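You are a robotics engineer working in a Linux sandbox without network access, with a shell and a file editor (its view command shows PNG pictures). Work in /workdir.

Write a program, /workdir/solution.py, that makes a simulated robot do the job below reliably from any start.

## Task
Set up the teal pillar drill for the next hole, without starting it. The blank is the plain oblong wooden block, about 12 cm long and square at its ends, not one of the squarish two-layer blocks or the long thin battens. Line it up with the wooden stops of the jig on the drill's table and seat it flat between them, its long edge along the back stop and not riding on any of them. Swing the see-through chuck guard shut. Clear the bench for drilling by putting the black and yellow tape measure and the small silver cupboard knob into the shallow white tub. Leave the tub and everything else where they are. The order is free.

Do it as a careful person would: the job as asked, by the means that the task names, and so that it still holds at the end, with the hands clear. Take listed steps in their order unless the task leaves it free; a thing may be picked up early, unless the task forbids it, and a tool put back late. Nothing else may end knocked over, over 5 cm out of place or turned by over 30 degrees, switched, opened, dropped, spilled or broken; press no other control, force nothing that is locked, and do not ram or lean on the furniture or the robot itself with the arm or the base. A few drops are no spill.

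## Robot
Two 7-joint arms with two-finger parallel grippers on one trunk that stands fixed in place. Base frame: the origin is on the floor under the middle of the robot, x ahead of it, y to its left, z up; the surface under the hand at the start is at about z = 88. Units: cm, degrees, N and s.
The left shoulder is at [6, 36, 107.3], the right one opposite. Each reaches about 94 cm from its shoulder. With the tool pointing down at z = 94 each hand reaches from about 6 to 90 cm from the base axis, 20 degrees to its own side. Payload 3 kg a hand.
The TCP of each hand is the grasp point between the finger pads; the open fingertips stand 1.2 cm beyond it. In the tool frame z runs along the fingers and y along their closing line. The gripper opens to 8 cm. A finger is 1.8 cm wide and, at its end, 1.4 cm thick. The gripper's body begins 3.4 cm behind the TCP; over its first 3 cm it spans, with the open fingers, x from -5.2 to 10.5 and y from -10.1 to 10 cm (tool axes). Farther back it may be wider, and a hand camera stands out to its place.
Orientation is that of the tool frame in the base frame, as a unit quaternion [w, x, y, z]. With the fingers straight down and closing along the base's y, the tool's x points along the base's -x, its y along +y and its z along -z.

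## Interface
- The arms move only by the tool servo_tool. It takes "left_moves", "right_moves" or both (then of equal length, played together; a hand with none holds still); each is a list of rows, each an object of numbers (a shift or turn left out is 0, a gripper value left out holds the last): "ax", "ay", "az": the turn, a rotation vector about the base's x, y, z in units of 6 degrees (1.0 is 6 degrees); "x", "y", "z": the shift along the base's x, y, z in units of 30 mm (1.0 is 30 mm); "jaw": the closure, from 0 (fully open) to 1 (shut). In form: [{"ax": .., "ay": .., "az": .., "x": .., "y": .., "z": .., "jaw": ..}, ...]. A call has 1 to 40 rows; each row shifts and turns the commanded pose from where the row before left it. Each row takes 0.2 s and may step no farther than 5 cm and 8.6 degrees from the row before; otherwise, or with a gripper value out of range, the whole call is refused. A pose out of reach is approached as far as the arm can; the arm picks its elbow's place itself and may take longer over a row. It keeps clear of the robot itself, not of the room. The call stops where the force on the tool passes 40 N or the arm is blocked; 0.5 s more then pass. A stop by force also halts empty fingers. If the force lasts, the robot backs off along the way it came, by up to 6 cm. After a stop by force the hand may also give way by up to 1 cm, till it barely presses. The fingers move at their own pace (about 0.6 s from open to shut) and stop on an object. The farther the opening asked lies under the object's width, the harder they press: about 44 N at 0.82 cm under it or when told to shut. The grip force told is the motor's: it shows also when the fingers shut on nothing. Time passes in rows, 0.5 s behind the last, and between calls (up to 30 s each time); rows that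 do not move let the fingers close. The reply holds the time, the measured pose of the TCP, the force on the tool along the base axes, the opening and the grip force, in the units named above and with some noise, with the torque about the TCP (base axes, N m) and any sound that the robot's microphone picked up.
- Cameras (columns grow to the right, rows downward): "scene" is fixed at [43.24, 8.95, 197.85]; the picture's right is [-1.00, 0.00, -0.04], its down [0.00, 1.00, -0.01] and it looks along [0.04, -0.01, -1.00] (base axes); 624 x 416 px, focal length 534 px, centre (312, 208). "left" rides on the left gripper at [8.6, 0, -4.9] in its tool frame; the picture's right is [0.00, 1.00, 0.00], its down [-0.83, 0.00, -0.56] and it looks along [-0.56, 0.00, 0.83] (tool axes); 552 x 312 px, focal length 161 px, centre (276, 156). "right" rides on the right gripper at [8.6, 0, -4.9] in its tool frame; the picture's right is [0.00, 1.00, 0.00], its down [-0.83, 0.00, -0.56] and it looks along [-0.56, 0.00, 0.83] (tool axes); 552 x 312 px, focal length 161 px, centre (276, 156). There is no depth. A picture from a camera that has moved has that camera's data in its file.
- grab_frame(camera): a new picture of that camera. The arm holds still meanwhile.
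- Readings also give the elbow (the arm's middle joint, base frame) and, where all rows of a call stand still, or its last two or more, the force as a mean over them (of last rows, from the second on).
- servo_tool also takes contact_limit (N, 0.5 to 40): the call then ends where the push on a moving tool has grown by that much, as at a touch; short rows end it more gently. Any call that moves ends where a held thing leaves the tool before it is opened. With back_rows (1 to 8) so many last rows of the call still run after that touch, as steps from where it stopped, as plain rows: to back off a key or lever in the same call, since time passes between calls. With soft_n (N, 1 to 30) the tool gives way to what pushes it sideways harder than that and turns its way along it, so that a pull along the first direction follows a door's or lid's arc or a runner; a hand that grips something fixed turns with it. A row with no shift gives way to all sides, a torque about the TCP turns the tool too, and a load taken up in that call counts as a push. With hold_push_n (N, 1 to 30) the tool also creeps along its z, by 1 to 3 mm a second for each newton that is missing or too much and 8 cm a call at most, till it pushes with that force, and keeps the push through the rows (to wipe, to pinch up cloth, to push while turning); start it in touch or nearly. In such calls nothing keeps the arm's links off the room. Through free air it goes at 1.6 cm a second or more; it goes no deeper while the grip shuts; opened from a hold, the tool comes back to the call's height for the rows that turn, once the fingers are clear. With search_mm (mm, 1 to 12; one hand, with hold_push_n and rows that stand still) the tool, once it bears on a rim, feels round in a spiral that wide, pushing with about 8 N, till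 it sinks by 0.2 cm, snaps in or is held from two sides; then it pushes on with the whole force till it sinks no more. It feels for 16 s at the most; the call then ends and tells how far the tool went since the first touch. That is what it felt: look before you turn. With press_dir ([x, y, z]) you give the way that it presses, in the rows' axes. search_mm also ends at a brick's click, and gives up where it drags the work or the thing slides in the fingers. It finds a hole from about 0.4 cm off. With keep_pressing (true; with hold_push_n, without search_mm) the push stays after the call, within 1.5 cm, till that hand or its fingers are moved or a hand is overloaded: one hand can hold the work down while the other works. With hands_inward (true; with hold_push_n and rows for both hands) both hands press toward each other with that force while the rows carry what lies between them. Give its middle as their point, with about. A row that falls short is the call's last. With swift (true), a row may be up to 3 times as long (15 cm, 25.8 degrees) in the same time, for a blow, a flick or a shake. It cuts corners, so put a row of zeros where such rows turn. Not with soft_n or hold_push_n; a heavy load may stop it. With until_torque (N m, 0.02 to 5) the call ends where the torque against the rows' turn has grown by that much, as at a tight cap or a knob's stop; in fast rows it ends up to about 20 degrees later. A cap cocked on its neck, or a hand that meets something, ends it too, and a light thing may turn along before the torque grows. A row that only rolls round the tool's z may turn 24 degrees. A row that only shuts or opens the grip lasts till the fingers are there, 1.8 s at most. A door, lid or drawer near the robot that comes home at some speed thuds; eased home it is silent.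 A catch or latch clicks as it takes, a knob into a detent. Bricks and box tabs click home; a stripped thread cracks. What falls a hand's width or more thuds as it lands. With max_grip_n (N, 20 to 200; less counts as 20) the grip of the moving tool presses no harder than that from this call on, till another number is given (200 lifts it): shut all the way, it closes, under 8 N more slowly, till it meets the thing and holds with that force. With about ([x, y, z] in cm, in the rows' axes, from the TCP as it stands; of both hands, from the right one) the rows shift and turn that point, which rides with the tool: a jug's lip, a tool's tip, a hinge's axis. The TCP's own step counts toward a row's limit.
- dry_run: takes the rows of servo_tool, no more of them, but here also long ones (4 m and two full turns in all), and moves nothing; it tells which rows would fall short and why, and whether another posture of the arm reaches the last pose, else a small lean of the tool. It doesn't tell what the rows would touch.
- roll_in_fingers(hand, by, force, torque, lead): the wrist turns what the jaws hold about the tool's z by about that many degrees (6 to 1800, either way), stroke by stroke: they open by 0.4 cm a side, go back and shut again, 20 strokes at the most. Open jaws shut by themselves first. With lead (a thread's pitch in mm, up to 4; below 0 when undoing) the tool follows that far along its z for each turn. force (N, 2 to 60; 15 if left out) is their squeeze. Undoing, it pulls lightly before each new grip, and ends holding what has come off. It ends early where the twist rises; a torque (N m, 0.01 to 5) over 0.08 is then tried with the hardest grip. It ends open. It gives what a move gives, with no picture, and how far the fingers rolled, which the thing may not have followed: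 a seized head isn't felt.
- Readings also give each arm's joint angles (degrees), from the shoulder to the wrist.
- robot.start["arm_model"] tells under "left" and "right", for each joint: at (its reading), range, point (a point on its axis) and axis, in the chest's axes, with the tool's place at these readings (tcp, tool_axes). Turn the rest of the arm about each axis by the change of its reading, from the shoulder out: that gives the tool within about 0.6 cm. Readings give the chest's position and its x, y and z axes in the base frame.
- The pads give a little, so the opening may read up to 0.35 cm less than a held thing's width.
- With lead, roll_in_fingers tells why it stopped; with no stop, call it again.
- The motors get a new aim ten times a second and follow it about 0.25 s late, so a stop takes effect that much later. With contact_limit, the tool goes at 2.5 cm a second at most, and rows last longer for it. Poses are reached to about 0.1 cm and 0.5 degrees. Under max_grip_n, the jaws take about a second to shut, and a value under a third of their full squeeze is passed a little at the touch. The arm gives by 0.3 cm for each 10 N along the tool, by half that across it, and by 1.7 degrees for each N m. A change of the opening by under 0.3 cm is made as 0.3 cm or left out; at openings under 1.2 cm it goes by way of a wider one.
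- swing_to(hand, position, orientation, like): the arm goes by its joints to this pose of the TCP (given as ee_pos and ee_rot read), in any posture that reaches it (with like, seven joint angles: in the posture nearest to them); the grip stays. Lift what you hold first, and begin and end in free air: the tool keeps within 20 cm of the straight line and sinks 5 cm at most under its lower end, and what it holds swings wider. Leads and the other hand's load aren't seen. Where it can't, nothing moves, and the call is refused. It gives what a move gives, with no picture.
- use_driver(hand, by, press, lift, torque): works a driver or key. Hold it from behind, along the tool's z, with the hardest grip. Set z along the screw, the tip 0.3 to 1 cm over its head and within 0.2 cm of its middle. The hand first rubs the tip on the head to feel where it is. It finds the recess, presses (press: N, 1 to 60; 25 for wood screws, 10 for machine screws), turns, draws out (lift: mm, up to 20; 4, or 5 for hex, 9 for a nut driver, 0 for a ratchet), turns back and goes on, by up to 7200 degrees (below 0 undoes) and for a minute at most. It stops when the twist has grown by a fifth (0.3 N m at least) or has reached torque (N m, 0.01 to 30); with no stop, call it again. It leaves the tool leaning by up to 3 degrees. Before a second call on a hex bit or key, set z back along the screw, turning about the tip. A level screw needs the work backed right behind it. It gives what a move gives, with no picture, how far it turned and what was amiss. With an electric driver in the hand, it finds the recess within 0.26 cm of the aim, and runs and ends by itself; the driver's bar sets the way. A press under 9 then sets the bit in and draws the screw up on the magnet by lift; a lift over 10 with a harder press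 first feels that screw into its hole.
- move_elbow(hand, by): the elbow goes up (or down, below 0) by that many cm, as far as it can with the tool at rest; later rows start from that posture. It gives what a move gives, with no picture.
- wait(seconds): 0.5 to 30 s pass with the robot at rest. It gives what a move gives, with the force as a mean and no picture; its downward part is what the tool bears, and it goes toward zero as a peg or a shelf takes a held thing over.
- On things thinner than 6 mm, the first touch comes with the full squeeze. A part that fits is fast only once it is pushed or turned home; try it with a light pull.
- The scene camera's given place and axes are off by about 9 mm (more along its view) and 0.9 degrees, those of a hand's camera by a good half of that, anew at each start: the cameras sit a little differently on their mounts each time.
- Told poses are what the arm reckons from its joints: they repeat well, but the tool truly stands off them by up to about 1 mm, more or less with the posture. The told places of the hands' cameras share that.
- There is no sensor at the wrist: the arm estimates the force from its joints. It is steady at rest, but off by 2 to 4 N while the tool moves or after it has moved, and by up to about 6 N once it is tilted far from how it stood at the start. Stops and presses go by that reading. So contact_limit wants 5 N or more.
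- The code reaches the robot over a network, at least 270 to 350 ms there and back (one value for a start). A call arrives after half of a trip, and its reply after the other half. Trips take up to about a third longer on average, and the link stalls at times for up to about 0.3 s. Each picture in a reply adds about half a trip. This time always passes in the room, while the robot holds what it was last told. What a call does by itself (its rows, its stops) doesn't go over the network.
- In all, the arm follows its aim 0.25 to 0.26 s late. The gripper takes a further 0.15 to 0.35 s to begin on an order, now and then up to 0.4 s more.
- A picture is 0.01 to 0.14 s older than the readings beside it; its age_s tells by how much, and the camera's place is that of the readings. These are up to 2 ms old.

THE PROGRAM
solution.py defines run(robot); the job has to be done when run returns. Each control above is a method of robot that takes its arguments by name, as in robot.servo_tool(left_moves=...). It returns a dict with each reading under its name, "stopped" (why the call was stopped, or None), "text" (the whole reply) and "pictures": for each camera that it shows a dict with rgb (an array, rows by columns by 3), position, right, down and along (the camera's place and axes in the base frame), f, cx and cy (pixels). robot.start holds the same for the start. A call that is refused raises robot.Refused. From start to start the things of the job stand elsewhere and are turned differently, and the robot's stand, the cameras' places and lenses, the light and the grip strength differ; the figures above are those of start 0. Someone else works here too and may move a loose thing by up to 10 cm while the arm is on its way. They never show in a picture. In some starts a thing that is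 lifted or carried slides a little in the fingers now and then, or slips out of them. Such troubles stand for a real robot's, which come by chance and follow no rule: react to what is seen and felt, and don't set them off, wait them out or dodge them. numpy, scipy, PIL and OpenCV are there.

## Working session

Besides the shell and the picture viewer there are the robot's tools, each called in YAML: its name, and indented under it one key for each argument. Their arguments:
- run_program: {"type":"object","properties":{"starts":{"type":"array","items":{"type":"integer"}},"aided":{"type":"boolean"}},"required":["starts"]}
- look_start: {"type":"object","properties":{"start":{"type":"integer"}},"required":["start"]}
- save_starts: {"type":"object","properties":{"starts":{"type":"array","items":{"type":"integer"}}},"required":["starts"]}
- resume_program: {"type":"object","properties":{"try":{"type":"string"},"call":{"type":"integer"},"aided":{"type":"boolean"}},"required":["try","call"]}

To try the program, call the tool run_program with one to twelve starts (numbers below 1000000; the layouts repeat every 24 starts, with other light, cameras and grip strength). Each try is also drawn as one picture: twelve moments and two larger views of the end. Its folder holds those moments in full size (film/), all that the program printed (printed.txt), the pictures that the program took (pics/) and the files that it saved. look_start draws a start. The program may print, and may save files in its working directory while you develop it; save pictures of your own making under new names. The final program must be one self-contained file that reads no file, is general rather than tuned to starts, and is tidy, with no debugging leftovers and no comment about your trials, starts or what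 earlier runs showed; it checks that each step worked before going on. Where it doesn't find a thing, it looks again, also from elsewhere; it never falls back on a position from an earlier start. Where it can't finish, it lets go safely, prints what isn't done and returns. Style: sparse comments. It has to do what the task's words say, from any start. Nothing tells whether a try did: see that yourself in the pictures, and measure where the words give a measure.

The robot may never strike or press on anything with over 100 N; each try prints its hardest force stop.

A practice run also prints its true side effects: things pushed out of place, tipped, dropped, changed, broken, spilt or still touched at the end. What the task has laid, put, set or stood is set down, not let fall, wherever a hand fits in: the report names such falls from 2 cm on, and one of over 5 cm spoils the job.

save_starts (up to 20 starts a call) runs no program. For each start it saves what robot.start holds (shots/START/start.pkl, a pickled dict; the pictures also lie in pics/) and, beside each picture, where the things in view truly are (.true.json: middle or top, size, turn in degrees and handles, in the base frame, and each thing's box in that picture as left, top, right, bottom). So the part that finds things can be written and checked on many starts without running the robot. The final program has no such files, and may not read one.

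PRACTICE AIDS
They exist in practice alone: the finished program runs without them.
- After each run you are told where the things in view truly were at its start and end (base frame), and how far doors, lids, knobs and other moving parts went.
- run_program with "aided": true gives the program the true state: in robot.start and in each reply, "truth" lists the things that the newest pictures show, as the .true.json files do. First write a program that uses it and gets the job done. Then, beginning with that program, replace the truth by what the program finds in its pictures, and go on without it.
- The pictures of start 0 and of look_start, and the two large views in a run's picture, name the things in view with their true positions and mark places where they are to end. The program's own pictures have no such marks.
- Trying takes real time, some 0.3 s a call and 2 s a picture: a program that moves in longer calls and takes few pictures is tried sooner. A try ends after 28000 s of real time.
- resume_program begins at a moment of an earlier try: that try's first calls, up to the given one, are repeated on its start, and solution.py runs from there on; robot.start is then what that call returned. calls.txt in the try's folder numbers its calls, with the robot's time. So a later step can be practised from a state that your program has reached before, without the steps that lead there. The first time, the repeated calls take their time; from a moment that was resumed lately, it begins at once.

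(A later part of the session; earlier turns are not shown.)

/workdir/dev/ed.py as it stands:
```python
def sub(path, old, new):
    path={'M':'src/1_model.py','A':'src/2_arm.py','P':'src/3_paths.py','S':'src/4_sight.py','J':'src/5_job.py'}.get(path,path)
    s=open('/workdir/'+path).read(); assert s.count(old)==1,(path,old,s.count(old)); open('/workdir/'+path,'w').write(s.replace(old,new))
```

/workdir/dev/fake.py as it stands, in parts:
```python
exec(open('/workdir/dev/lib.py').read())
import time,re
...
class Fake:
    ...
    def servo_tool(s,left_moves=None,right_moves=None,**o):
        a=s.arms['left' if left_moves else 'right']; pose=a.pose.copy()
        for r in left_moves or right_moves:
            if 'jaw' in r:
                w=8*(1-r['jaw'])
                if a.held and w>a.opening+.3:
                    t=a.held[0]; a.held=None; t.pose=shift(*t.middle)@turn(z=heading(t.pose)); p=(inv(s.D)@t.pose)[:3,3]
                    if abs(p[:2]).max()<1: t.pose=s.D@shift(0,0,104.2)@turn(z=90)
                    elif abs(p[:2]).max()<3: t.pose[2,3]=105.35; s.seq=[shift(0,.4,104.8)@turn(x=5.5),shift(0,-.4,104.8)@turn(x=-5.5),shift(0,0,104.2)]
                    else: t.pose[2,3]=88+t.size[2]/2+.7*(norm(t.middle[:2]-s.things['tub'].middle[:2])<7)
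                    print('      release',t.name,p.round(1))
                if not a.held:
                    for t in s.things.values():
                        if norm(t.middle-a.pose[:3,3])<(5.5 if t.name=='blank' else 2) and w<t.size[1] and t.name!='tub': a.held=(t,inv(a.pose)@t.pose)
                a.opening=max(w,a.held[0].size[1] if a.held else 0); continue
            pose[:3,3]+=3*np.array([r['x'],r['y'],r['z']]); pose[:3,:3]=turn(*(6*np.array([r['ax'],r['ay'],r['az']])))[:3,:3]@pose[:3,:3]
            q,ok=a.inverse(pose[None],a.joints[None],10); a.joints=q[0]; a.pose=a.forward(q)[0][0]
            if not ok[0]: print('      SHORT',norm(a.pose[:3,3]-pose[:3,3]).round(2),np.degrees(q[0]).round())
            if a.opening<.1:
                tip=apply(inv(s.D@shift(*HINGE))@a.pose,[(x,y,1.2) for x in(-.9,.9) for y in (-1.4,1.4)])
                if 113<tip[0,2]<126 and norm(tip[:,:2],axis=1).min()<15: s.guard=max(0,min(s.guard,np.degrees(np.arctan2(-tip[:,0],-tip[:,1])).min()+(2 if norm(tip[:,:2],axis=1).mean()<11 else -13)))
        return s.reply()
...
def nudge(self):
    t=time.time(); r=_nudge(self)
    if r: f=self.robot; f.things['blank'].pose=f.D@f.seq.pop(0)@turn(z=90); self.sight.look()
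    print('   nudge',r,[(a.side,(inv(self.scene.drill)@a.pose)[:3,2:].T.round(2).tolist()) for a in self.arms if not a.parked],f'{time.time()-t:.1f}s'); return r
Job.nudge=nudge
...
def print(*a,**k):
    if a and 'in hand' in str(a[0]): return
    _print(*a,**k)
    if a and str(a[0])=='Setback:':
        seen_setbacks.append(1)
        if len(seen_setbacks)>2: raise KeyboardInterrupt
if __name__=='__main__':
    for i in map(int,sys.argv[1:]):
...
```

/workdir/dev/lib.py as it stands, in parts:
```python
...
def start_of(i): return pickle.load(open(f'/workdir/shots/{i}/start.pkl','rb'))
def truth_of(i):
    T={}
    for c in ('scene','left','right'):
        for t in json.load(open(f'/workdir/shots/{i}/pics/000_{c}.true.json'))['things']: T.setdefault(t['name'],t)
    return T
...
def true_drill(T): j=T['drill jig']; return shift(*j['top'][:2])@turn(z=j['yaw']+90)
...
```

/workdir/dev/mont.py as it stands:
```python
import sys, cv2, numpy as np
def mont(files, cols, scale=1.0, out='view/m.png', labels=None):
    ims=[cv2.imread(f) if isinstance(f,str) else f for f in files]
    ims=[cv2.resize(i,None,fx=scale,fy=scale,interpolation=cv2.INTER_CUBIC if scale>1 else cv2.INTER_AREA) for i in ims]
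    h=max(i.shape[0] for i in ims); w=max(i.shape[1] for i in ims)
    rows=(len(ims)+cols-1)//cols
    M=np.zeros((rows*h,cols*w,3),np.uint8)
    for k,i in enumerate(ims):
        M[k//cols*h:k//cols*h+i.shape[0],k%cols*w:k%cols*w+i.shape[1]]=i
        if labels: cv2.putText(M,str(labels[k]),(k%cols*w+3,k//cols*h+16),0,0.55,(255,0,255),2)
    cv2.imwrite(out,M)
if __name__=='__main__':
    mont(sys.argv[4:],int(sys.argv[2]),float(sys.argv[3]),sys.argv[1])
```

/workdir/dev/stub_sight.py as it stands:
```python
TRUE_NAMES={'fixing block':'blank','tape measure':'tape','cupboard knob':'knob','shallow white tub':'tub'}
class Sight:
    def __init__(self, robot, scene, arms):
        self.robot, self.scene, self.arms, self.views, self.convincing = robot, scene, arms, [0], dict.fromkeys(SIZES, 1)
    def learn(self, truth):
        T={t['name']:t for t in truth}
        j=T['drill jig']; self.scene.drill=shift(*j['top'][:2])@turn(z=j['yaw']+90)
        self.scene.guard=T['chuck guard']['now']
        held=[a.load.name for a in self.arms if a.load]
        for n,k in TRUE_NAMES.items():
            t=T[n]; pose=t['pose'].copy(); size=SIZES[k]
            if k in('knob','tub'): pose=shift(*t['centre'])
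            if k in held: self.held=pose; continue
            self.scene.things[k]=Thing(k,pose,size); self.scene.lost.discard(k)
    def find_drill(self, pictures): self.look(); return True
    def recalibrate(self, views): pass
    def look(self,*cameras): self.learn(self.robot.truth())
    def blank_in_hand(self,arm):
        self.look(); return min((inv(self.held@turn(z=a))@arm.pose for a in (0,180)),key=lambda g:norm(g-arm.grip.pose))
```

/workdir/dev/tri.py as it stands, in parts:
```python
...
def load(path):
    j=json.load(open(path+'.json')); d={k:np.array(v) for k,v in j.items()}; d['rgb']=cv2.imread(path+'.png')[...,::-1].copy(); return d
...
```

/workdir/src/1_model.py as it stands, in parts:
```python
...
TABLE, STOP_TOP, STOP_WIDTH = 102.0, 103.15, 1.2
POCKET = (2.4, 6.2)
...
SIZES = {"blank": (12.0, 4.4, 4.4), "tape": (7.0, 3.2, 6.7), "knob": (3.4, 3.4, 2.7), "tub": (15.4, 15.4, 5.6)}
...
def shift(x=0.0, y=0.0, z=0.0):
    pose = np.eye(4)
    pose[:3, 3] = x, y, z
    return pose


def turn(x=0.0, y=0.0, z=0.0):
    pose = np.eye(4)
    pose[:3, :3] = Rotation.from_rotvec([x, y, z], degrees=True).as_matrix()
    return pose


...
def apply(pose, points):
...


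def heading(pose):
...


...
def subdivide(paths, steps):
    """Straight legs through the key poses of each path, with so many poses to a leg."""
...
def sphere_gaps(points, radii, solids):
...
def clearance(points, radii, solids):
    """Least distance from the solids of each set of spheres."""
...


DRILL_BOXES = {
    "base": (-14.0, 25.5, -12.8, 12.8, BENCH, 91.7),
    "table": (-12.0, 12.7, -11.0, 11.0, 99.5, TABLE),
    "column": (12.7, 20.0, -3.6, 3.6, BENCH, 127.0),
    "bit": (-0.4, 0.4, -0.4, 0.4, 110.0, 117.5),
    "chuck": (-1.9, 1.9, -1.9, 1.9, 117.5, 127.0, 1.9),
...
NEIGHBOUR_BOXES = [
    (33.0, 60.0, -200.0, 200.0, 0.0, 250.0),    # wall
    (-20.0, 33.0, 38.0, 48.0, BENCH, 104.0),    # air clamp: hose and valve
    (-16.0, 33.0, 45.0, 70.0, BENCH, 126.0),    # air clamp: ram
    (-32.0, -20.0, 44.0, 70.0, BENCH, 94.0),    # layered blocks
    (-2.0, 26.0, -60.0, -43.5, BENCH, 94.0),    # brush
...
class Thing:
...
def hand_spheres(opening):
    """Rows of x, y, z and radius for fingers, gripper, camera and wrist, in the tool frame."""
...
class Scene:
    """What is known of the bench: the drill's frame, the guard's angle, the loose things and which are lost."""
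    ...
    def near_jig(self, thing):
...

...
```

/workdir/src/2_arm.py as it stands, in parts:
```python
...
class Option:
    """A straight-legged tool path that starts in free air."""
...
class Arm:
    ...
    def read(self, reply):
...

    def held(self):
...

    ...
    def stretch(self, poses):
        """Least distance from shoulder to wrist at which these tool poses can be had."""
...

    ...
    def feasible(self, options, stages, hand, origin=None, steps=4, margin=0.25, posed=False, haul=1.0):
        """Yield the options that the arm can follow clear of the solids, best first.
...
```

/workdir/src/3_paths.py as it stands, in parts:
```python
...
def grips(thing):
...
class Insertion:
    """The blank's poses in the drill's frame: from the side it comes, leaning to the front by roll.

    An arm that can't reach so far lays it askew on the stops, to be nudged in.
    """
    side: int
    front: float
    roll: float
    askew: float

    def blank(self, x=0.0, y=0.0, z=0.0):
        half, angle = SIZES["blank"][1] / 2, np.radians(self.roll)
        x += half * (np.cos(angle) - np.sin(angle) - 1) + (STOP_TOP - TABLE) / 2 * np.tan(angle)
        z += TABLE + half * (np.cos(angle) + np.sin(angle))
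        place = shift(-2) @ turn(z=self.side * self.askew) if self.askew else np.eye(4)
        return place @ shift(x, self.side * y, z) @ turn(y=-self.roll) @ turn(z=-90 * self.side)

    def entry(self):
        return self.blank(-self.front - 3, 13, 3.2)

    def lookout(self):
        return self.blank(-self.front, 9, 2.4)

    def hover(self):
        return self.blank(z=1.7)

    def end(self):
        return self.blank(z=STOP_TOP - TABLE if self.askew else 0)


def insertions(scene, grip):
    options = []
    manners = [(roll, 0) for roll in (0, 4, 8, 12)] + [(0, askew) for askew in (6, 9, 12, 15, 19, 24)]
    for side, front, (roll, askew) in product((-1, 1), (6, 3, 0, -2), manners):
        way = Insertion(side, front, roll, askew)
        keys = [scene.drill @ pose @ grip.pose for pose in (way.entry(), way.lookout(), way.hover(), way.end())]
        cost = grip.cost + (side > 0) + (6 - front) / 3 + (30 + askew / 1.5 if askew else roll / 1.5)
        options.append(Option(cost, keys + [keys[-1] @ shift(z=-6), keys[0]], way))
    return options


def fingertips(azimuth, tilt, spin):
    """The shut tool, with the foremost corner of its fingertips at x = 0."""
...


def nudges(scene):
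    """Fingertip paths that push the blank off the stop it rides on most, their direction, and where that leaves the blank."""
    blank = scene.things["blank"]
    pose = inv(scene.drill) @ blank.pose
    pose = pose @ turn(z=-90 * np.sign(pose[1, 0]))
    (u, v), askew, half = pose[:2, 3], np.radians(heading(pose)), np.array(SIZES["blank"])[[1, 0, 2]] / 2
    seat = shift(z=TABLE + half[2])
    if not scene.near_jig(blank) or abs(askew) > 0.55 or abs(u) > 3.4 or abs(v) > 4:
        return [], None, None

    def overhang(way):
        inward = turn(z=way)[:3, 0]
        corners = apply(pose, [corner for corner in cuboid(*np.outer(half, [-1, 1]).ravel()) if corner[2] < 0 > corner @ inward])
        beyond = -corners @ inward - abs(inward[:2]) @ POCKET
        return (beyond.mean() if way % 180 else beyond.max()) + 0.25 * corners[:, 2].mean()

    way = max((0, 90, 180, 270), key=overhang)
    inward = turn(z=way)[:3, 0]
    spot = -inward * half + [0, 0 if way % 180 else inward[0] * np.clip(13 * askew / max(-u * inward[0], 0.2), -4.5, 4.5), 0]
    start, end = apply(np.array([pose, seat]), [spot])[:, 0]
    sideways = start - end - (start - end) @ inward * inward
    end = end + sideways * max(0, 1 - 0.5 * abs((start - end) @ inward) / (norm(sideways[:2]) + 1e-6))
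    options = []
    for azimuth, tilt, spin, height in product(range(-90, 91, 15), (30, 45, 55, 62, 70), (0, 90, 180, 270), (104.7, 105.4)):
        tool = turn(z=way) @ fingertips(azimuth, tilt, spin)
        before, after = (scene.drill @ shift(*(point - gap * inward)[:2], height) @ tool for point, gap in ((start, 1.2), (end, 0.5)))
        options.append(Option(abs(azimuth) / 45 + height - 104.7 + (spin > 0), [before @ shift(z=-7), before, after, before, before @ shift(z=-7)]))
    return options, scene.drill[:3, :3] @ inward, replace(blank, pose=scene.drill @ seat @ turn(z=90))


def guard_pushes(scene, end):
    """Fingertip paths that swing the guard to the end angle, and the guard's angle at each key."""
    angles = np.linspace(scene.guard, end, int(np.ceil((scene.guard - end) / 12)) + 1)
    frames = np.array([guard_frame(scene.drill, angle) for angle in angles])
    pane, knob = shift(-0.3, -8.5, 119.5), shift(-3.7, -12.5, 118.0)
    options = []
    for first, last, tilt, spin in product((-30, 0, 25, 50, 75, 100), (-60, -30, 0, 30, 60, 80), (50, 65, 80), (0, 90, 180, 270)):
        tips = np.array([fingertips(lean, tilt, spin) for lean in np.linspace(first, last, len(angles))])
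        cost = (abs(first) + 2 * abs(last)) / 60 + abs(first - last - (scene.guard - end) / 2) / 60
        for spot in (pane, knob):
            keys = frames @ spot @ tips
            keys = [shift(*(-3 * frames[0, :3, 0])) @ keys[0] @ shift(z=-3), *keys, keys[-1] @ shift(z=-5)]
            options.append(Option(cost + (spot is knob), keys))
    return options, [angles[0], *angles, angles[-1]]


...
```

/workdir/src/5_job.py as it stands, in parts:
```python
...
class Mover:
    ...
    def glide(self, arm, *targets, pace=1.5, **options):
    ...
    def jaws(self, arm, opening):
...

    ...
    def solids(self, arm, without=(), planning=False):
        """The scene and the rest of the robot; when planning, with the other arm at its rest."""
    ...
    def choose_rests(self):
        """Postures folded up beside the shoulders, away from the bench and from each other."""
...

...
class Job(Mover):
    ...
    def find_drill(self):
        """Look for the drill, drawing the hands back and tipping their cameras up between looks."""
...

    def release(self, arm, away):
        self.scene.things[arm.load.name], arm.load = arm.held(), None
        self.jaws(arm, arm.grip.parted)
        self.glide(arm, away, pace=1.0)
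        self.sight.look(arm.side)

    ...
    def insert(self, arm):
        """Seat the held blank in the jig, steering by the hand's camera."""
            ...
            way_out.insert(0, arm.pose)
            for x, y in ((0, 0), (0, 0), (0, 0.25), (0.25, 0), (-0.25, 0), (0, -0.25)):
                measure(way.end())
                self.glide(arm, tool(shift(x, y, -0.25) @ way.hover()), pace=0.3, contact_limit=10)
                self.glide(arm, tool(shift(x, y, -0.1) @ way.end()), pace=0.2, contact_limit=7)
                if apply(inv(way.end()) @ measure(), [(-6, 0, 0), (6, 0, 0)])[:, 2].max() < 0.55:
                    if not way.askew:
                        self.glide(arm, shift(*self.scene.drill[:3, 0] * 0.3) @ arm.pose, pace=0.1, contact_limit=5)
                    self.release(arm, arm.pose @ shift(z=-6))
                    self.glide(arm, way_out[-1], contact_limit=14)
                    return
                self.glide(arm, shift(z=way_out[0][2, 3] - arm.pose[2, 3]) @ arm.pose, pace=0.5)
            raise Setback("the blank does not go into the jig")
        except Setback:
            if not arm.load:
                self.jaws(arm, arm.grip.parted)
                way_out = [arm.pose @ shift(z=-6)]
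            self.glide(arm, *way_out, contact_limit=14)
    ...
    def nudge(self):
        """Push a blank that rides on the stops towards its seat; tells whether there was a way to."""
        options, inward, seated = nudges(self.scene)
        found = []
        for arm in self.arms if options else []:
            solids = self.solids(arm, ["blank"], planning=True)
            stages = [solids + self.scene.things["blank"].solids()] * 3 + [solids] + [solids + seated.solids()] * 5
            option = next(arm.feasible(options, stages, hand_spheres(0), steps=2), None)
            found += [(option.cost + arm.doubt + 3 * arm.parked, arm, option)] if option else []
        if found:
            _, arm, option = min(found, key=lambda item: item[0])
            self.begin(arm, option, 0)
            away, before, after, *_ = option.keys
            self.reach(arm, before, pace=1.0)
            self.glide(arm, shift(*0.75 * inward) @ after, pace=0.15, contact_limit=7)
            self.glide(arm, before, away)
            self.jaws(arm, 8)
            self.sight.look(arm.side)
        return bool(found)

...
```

```bash
cd /workdir && cat > /tmp/d.py <<'E'
import sys; sys.argv=['x']
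exec(open('/workdir/dev/fake.py').read().split("if __name__")[0])
np.set_printoptions(suppress=True,linewidth=220)
j=Job(Fake(18)); j.find_drill(); j.choose_rests(); sc=j.scene; th=sc.things['blank']
names=['bench',*DRILL_BOXES,'s1','s2','s3','s4',*['n']*len(NEIGHBOUR_BOXES),'tape','knob','tub','tub','pane','bar','wing','gknob','blank']
arm=j.arms[1]; hand=hand_spheres(0)
for P in (shift(-2,0,105.35)@turn(z=12),shift(0,.4,104.8)@turn(x=5.5),shift(0,-.4,104.8)@turn(x=-5.5),shift(-1,0,104.7)@turn(y=15)):
    th.pose=sc.drill@P@turn(z=90)
    options,inward,seated=nudges(sc); print(inward.round(2),(inv(sc.drill)@np.array(options[0].keys))[1:3,:3,3].round(1))
    rows=[]
    for o,par in zip(options,product(range(-90, 91, 15), (30, 45, 55, 62, 70), (0, 90, 180, 270), (104.7, 105.4))):
        p=subdivide([o.keys],2)[0]
        if arm.stretch(p).max()>71.3: continue
        gaps=np.array([clearance(apply(p,hand[:,:3]),hand[:,3],[s]) for s in sc.solids(['blank'])+th.solids()])
        gaps[-1,3:]=9
        rows.append((round(float(gaps.min()),2),par,names[gaps.min(1).argmin()],int(gaps.min(0).argmin())))
    print(*sorted(rows)[::-1][:8],sep='\n')
E
OMP_NUM_THREADS=1 python /tmp/d.py | tail -36
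```

```text
(0.12, (45, 70, 0, 105.4), 'table', 2)
(0.12, (30, 70, 0, 105.4), 'table', 3)
(0.05, (45, 30, 90, 104.7), 'switches', 4)
(-0.01, (45, 30, 270, 104.7), 'wing', 0)
(-0.14, (45, 62, 0, 105.4), 'wing', 0)
(-0.18, (30, 45, 90, 105.4), 'table', 4)
[-0. -1.  0.] [[  0.    9.  104.7]
 [  0.    7.9 104.7]]
(1.04, (45, 70, 180, 105.4), 's4', 4)
(1.04, (30, 70, 180, 105.4), 's4', 4)
(1.04, (30, 70, 0, 105.4), 's4', 4)
(0.97, (45, 62, 180, 105.4), 's4', 4)
(0.97, (45, 62, 0, 105.4), 's4', 4)
(0.97, (30, 62, 180, 105.4), 's4', 4)
(0.97, (30, 62, 0, 105.4), 's4', 4)
(0.94, (30, 55, 180, 105.4), 's4', 4)
[0. 1. 0.] [[  0.   -9.  104.7]
 [  0.   -7.9 104.7]]
(0.97, (-60, 62, 0, 105.4), 's3', 4)
(0.91, (-60, 55, 0, 105.4), 's3', 4)
(0.56, (-60, 55, 180, 105.4), 'table', 4)
(0.52, (-75, 62, 0, 105.4), 'blank', 2)
(0.48, (-75, 55, 0, 105.4), 'blank', 2)
(0.4, (-75, 45, 0, 105.4), 'blank', 2)
(0.27, (-60, 62, 180, 105.4), 'table', 4)
(0.27, (-60, 62, 180, 104.7), 's3', 4)
[1. 0. 0.] [[ -5.7   0.  104.7]
 [ -4.1   0.  104.7]]
(0.6, (45, 62, 0, 105.4), 'blank', 2)
(0.49, (45, 30, 180, 105.4), 'switches', 4)
(0.2, (45, 55, 0, 104.7), 'blank', 2)
(0.18, (45, 55, 0, 105.4), 'wing', 0)
(0.14, (45, 62, 0, 104.7), 'blank', 2)
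(0.12, (45, 70, 0, 105.4), 'table', 2)
(0.12, (45, 30, 180, 104.7), 'blank', 2)
(0.12, (45, 30, 0, 105.4), 'chuck', 4)
```

```bash
cd /workdir && cat > /tmp/d.py <<'E'
import sys; sys.argv=['x']
exec(open('/workdir/dev/fake.py').read().split("if __name__")[0])
np.set_printoptions(suppress=True,linewidth=220)
j=Job(Fake(18)); j.find_drill(); j.choose_rests(); sc=j.scene; th=sc.things['blank']
names=['bench',*DRILL_BOXES,'s1','s2','s3','s4',*['n']*len(NEIGHBOUR_BOXES),'tape','knob','tub','tub','pane','bar','wing','gknob','blank']
arm=j.arms[1]; hand=hand_spheres(0)
th.pose=sc.drill@shift(-2,0,105.35)@turn(z=102)
for guard in (90,0):
  sc.guard=guard
  for v in (1.5,4):
    rows=[]; opts=[]
    for par in product(range(-90, 91, 10), range(30,86,5), (0, 90, 180, 270), (104.7, 105.4,106.2)):
        tool=fingertips(*par[:3]); b,a=(sc.drill@shift(u,v,par[3])@tool for u in (-4.5-1.0-(v-1.5)*.2,-2.7))
        keys=[b@shift(z=-3),b,a]; p=subdivide([keys],2)[0]
        if arm.stretch(p).max()>71.3: continue
        P=apply(p,hand[:,:3]); g=min(clearance(P,hand[:,3],sc.solids(['blank'])).min(),clearance(P[:3],hand[:,3],th.solids()).min())
        if g>.25: opts.append(Option(0,keys,(par,round(float(g),2))))
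    print(guard,v,len(opts),[(o.detail,round(float(o.cost),1)) for o in sorted(arm.feasible(opts,j.solids(arm,['blank'],True),hand,steps=2),key=lambda o:o.cost)][:14])
E
OMP_NUM_THREADS=1 python /tmp/d.py | tail -36
```

```text
90 1.5 20 [(((60, 40, 180, 106.2), 0.27), 9.2), (((60, 40, 0, 106.2), 0.27), 10.8), (((60, 40, 270, 106.2), 0.37), 13.8), (((60, 35, 270, 105.4), 0.37), 14.1)]
90 4 3 [(((-80, 75, 180, 104.7), 0.32), 8.4), (((-80, 70, 180, 104.7), 0.27), 10.1)]
0 1.5 3 [(((10, 60, 180, 104.7), 0.27), 9.8), (((-10, 60, 180, 104.7), 0.27), 10.0), (((0, 60, 180, 104.7), 0.26), 10.4)]
0 4 5 [(((-80, 75, 180, 104.7), 0.32), 8.1), (((-80, 70, 180, 104.7), 0.27), 9.0), (((-10, 60, 180, 104.7), 0.27), 10.0), (((10, 60, 180, 104.7), 0.27), 10.1), (((0, 60, 180, 104.7), 0.26), 10.6)]
```

```bash
cd /workdir && python - <<'E'
import sys,re; sys.path.insert(0,'dev')
from ed import sub
sub('P','''        place = shift(-2) @ turn(z=self.side * self.askew) if self.askew else np.eye(4)
''','''        place = shift(-0.2 - 6 * np.sin(np.radians(self.askew)), -0.15 * self.side) @ turn(z=self.side * self.askew) if self.askew else np.eye(4)
''')
sub('P','''    An arm that can't reach so far lays it askew on the stops, to be nudged in.''','''    An arm that can't reach so far lays it askew, its near end on the front stop, to be nudged in.''')
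sub('P','''    manners = [(roll, 0) for roll in (0, 4, 8, 12)] + [(0, askew) for askew in (6, 9, 12, 15, 19, 24)]
''','''    manners = [(0, 0), (4, 0), (8, 0), (12, 0), (12, 3), (12, 5), (12, 7), (9, 9), (6, 12), (4, 16), (0, 21)]
''')
sub('P','(30 + askew / 1.5 if askew else roll / 1.5)','(30 + askew if askew else roll / 1.5)')
s=open('src/3_paths.py').read()
a=s.index('def nudges('); b=s.index('def guard_pushes')
s=s[:a]+'''def nudges(scene):
    """Fingertip paths that push the blank off the stop it rides on most; their detail is the direction of the push."""
    blank, half = scene.things["blank"], np.array(SIZES["blank"])[[1, 0, 2]] / 2
    pose = inv(scene.drill) @ blank.pose
    pose = pose @ turn(z=-90 * np.sign(pose[1, 0]))
    if not scene.near_jig(blank) or abs(heading(pose)) > 30 or abs(pose[0, 3]) > 3.4 or abs(pose[1, 3]) > 4:
        return []
    faces = []
    for way in (0, 90, 180, 270):
        inward, along = turn(z=way)[:3, :2].T
        corners = apply(pose, [half * (end * along - inward - [0, 0, 1]) for end in (-1, 1)])
        beyond = -corners @ inward - abs(inward[:2]) @ POCKET
        faces.append(((beyond.mean() if way % 180 else beyond.max()) + 0.25 * corners[:, 2].mean(), way, inward, along, beyond))
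    _, way, inward, along, beyond = max(faces, key=lambda face: face[0])
    best = 0 if way % 180 else np.average([-1, 1], weights=np.maximum(beyond, 0) + 0.1)
    options = []
    for part in (0,) if way % 180 else (-0.88, -0.6, -0.25, 0, 0.25, 0.6, 0.88):
        start, end = apply(np.array([pose, np.eye(4)]), [half * (part * along - inward)])[:, 0]
        travel = (end - start) @ inward
        end = start + travel * inward + np.clip((end - start) @ along, -0.4 * abs(travel), 0.4 * abs(travel)) * along
        for azimuth, tilt, spin in product(range(-80, 81, 20), (35, 45, 55, 62, 68, 75), (0, 90, 180, 270)):
            tool = turn(z=way) @ fingertips(azimuth, tilt, spin)
            for height in (104.7, 105.4, 106.1) if abs(part - best) < 0.9 else ():
                before, after = (scene.drill @ shift(*(point - gap * inward)[:2], height) @ tool for point, gap in ((start, 1.2), (end, 0.5)))
                cost = 8 * abs(part - best) + abs(azimuth) / 60 + height - 104.7
                options.append(Option(cost, [before @ shift(z=-5), before, after], scene.drill[:3, :3] @ inward))
    return options


'''+s[b:]
open('src/3_paths.py','w').write(s)
sub('J','''        options, inward, seated = nudges(self.scene)
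        found = []
        for arm in self.arms if options else []:
            solids = self.solids(arm, ["blank"], planning=True)
            stages = [solids + self.scene.things["blank"].solids()] * 3 + [solids] + [solids + seated.solids()] * 5
''','''        options, found = nudges(self.scene), []
        for arm in self.arms:
            stages = [self.solids(arm, planning=True)] * 3 + [self.solids(arm, ["blank"], planning=True)] * 2
''')
sub('J','''            away, before, after, *_ = option.keys
''','''            away, before, after = option.keys
''')
sub('J','shift(*0.75 * inward) @ after','shift(*0.75 * option.detail) @ after')
sub('J','''    def release(self, arm, away):
        self.scene.things[arm.load.name], arm.load = arm.held(), None
        self.jaws(arm, arm.grip.parted)
''','''    def release(self, arm, away, opening=None):
        self.scene.things[arm.load.name], arm.load = arm.held(), None
        self.jaws(arm, opening or arm.grip.parted)
''')
sub('J','''                    self.release(arm, arm.pose @ shift(z=-6))
                    self.glide(arm, way_out[-1]''','''                    self.release(arm, arm.pose @ shift(z=-6), 8 if way.askew else None)
                    self.glide(arm, way_out[-1]''')
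s=open('dev/fake.py').read()
s=s.replace("if abs(p[:2]).max()<1: t.pose","if abs(p[:2]).max()<1 and abs((inv(s.D)@t.pose)[0,0])<.03: t.pose")
s=s.replace("s.seq=[","s.seq=[shift(-.5,0,104.7)@turn(z=-4)@turn(y=12),")
s=s.replace("    print('   nudge',r,","    if r: print('   nudge',r,")
open('dev/fake.py','w').write(s)
E
export OMP_NUM_THREADS=1; timeout 550 python dev/fake.py 18
```

```text
== start 18
   survey  1.0s
   plan blank NONE 1.2s
Setback: no way was found to move the blank
   plan blank NONE 1.2s
Setback: no way was found to move the blank
   plan knob left cost 3.3 grip [0.  0.  0.3] tilt -30 relay (array([-24., -26.]), 0) 8.4s
      carry knob left n 4 len 32 hmax 5 umin -29 risky 0 tilt 8 0s
      release knob [-24.  -26.   88.9]
   plan knob right cost 1.3 grip [0.  0.  0.1] tilt 0 relay None 5.2s
      carry knob right n 2 len 23 hmax 10 umin -24 risky 0 tilt 4 0s
      release knob [-19.3 -45.9  90.5]
   plan tape right cost 11.5 grip [0.8 0.  1.1] tilt -35 relay None 5.6s
      carry tape right n 2 len 43 hmax 10 umin -25 risky 0 tilt 2 1s
      release tape [-14.1 -45.2  91.3]
   plan blank NONE 1.1s
Setback: no way was found to move the blank
GAVE UP
  calls 73 29s
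```

```bash
cd /workdir && cat > /tmp/s18.py <<'E'
exec(open('/workdir/dev/lib.py').read())
np.set_printoptions(suppress=True,linewidth=220)
st=start_of(18); T=truth_of(18); D=true_drill(T)
sc=Scene(); sc.drill=D; arm=Arm('left',st)
solids=sc.solids()
names=['bench',*DRILL_BOXES,'s1','s2','s3','s4',*['n']*len(NEIGHBOUR_BOXES),'pane','bar','wing','knob']
th=Thing('blank',None,SIZES['blank'])
for g in [grips(th)[k] for k in (0,3)]:
  hand=hand_spheres(g.parted)
  for o in insertions(sc,g):
    w=o.detail
    if w.side==1 and w.askew in(5,7,9,12) and w.front in (0,):
        p=subdivide([o.keys],4)[0]
        gaps=np.array([clearance(apply(p,hand[:,:3]),hand[:,3],[s]) for s in solids])
        print(g.pose[0,3],w,'\n  st',arm.stretch(p).round(1)[::2],'\n  gap',gaps.min(0).round(1),names[gaps.min(1).argmin()],hand[sphere_gaps(apply(p[gaps.min(0).argmin()],hand[:,:3]),hand[:,3],solids).argmin()])
E
OMP_NUM_THREADS=1 python /tmp/s18.py
```

```text
-4.3 Insertion(side=1, front=0, roll=12, askew=5) 
  st [69.8 70.9 72.1 71.7 71.6 71.6 71.6 71.4 71.4 70.5 69.8] 
  gap [ 2.5  3.5  4.4  4.6  4.1  2.3  0.6  0.1  1.   1.   1.   1.   1.   0.1 -0.3 -0.2  0.6  2.1  4.   4.4  2.5] pane [ 9.4  0.  -6.6  2.3]
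-4.3 Insertion(side=1, front=0, roll=12, askew=7) 
  st [68.3 69.5 70.8 70.6 70.7 70.7 70.6 70.4 70.3 69.2 68.3] 
  gap [ 2.9  3.8  4.7  4.5  4.   1.9  0.1 -0.4  0.7  0.7  0.7  0.7  0.7 -0.2 -0.7 -0.7  0.2  1.9  3.7  4.8  2.9] pane [ 9.4  0.  -6.6  2.3]
-4.3 Insertion(side=1, front=0, roll=9, askew=9) 
  st [67.6 68.9 70.2 70.2 70.4 70.4 70.4 70.1 70.  68.7 67.6] 
  gap [ 3.2  4.   4.9  4.5  4.   1.9  0.2 -0.1  0.9  0.9  0.9  0.9  0.9  0.2 -0.4 -0.4  0.3  1.8  3.6  5.   3.2] pane [ 9.4  0.  -6.6  2.3]
-4.3 Insertion(side=1, front=0, roll=6, askew=12) 
  st [66.2 67.5 69.  69.2 69.7 69.7 69.6 69.3 69.2 67.5 66.2] 
  gap [ 3.6  4.5  5.   4.5  3.8  1.8  0.1 -0.   0.8  0.8  0.8  0.8  0.8  0.3 -0.3 -0.3  0.3  1.7  3.5  5.3  3.6] pane [ 9.4  0.  -6.6  2.3]
-4.8 Insertion(side=1, front=0, roll=12, askew=5) 
  st [70.  71.1 72.3 71.8 71.7 71.7 71.6 71.5 71.6 70.7 70. ] 
  gap [ 1.4  2.3  3.3  4.2  4.3  3.2  1.3  0.1  0.4  0.4  0.4  0.4  0.4 -0.1 -0.1  0.6  1.7  3.3  5.1  3.3  1.4] pane [ 9.4  0.  -6.6  2.3]
-4.8 Insertion(side=1, front=0, roll=12, askew=7) 
  st [68.5 69.7 70.9 70.7 70.7 70.7 70.7 70.4 70.4 69.3 68.5] 
  gap [ 1.7  2.6  3.5  4.4  4.2  2.9  0.9 -0.4  0.1  0.1  0.1  0.1  0.1 -0.5 -0.6  0.2  1.3  3.1  4.9  3.6  1.7] pane [ 9.4  0.  -6.6  2.3]
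-4.8 Insertion(side=1, front=0, roll=9, askew=9) 
  st [67.7 68.9 70.3 70.2 70.4 70.3 70.3 70.1 70.  68.7 67.7] 
  gap [ 2.   2.9  3.8  4.6  4.2  2.9  1.  -0.2  0.4  0.4  0.4  0.4  0.4 -0.2 -0.3  0.3  1.4  3.   4.8  3.8  2. ] pane [ 9.4  0.  -6.6  2.3]
-4.8 Insertion(side=1, front=0, roll=6, askew=12) 
  st [66.1 67.5 68.9 69.1 69.5 69.5 69.5 69.2 69.  67.5 66.1] 
  gap [ 2.5  3.3  4.2  4.7  4.2  2.7  0.8 -0.2  0.5  0.5  0.5  0.5  0.5 -0.1 -0.3  0.3  1.3  2.9  4.6  4.3  2.5] pane [ 9.4  0.  -6.6  2.3]
```

```bash
cd /workdir && python - <<'E'
import sys,re; sys.path.insert(0,'dev')
from ed import sub
sub('P','''    manners = [(0, 0), (4, 0), (8, 0), (12, 0), (12, 3), (12, 5), (12, 7), (9, 9), (6, 12), (4, 16), (0, 21)]
    for side, front, (roll, askew) in product((-1, 1), (6, 3, 0, -2), manners):
''','''    for side, front, roll, askew in product((-1, 1), (6, 3, 0), (0, 4, 8, 12), (0, 4, 6, 8, 9.5, 11, 13, 16, 20)):
''')
sub('P','''way.hover(), way.end())]''','''way.hover(), way.end(), way.exit(), way.entry())]''')
sub('P','''Option(cost, keys + [keys[-1] @ shift(z=-6), keys[0]], way)''','''Option(cost, keys, way)''')
sub('P','''        return self.blank(z=STOP_TOP - TABLE if self.askew else 0)
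''','''        return self.blank(z=STOP_TOP - TABLE if self.askew else 0)

    def exit(self):
        return shift(0, 5 * self.side, 3) @ self.end()
''')
sub('P','-0.15 * self.side','-0.2 * self.side')
sub('J','''self.release(arm, arm.pose @ shift(z=-6), 8 if way.askew else None)''','''self.release(arm, tool(way.exit()), 8 if way.askew else None)''')
sub('J','''                way_out = [arm.pose @ shift(z=-6)]
''','''                way_out = [tool(way.exit()) @ inv(tool(way.end())) @ arm.pose]
''')
E
export OMP_NUM_THREADS=1; timeout 550 python dev/fake.py 18
```

```text
== start 18
   survey  1.1s
   plan blank right cost 24.3 grip [-4.9  0.   1. ] tilt 52 relay (array([ -7., -30.]), 140) 3.5s
      carry blank right n 2 len 9 hmax 5 umin -7 risky 0 tilt 5 1s
      release blank [ -8.3 -31.1  89.8]
   plan blank right cost 3.7 grip [3.  0.  0.6] tilt -25 relay (array([ -7., -30.]), 140) 7.2s
      carry blank right n 1 len 2 hmax 5 umin -8 risky 0 tilt 0 0s
      release blank [ -7.  -30.   89.8]
   plan blank left cost 10.8 grip [-4.8  0.   1. ] tilt 62 relay None 8.0s
       left Insertion(side=1, front=0, roll=4, askew=11) 55.1
      carry blank left n 14 len 79 hmax 19 umin -24 risky 0 tilt 15 6s
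      release blank [ -1.5  -0.2 105.4]
   nudge True [('left', [[0.16, -0.91, -0.37], [-8.26, 9.11, 107.27]])] 0.4s
   plan knob left cost 3.3 grip [0.  0.  0.3] tilt -30 relay (array([-24., -26.]), 0) 9.1s
      carry knob left n 4 len 33 hmax 6 umin -29 risky 0 tilt 15 0s
      release knob [-24.  -26.   88.9]
   plan knob right cost 1.3 grip [0.  0.  0.1] tilt 0 relay None 5.5s
      carry knob right n 2 len 24 hmax 10 umin -24 risky 0 tilt 4 0s
      release knob [-19.1 -47.1  90.5]
   plan tape right cost 11.5 grip [0.8 0.  1.1] tilt -35 relay None 5.8s
      carry tape right n 2 len 43 hmax 10 umin -25 risky 0 tilt 2 0s
      release tape [-14.1 -45.2  91.3]
   nudge True [('left', [[0.44, 0.37, -0.82], [-8.29, -5.28, 109.5]])] 2.8s
   nudge True [('left', [[0.62, -0.74, -0.26], [-3.1, 13.24, 106.69]])] 1.9s
   nudge True [('left', [[0.76, 0.44, -0.47], [-3.82, -11.73, 107.75]])] 1.1s
   swing_guard 0 1.5s
The drill is set up.
  calls 222 64s
```

```bash
cd /workdir && ls && wc -l src/*.py
```

```text
__pycache__
build.sh
dev
pics
runs
shots
solution.py
src
start0
view
  265 src/1_model.py
  255 src/2_arm.py
  219 src/3_paths.py
  560 src/4_sight.py
  459 src/5_job.py
 1758 total
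```

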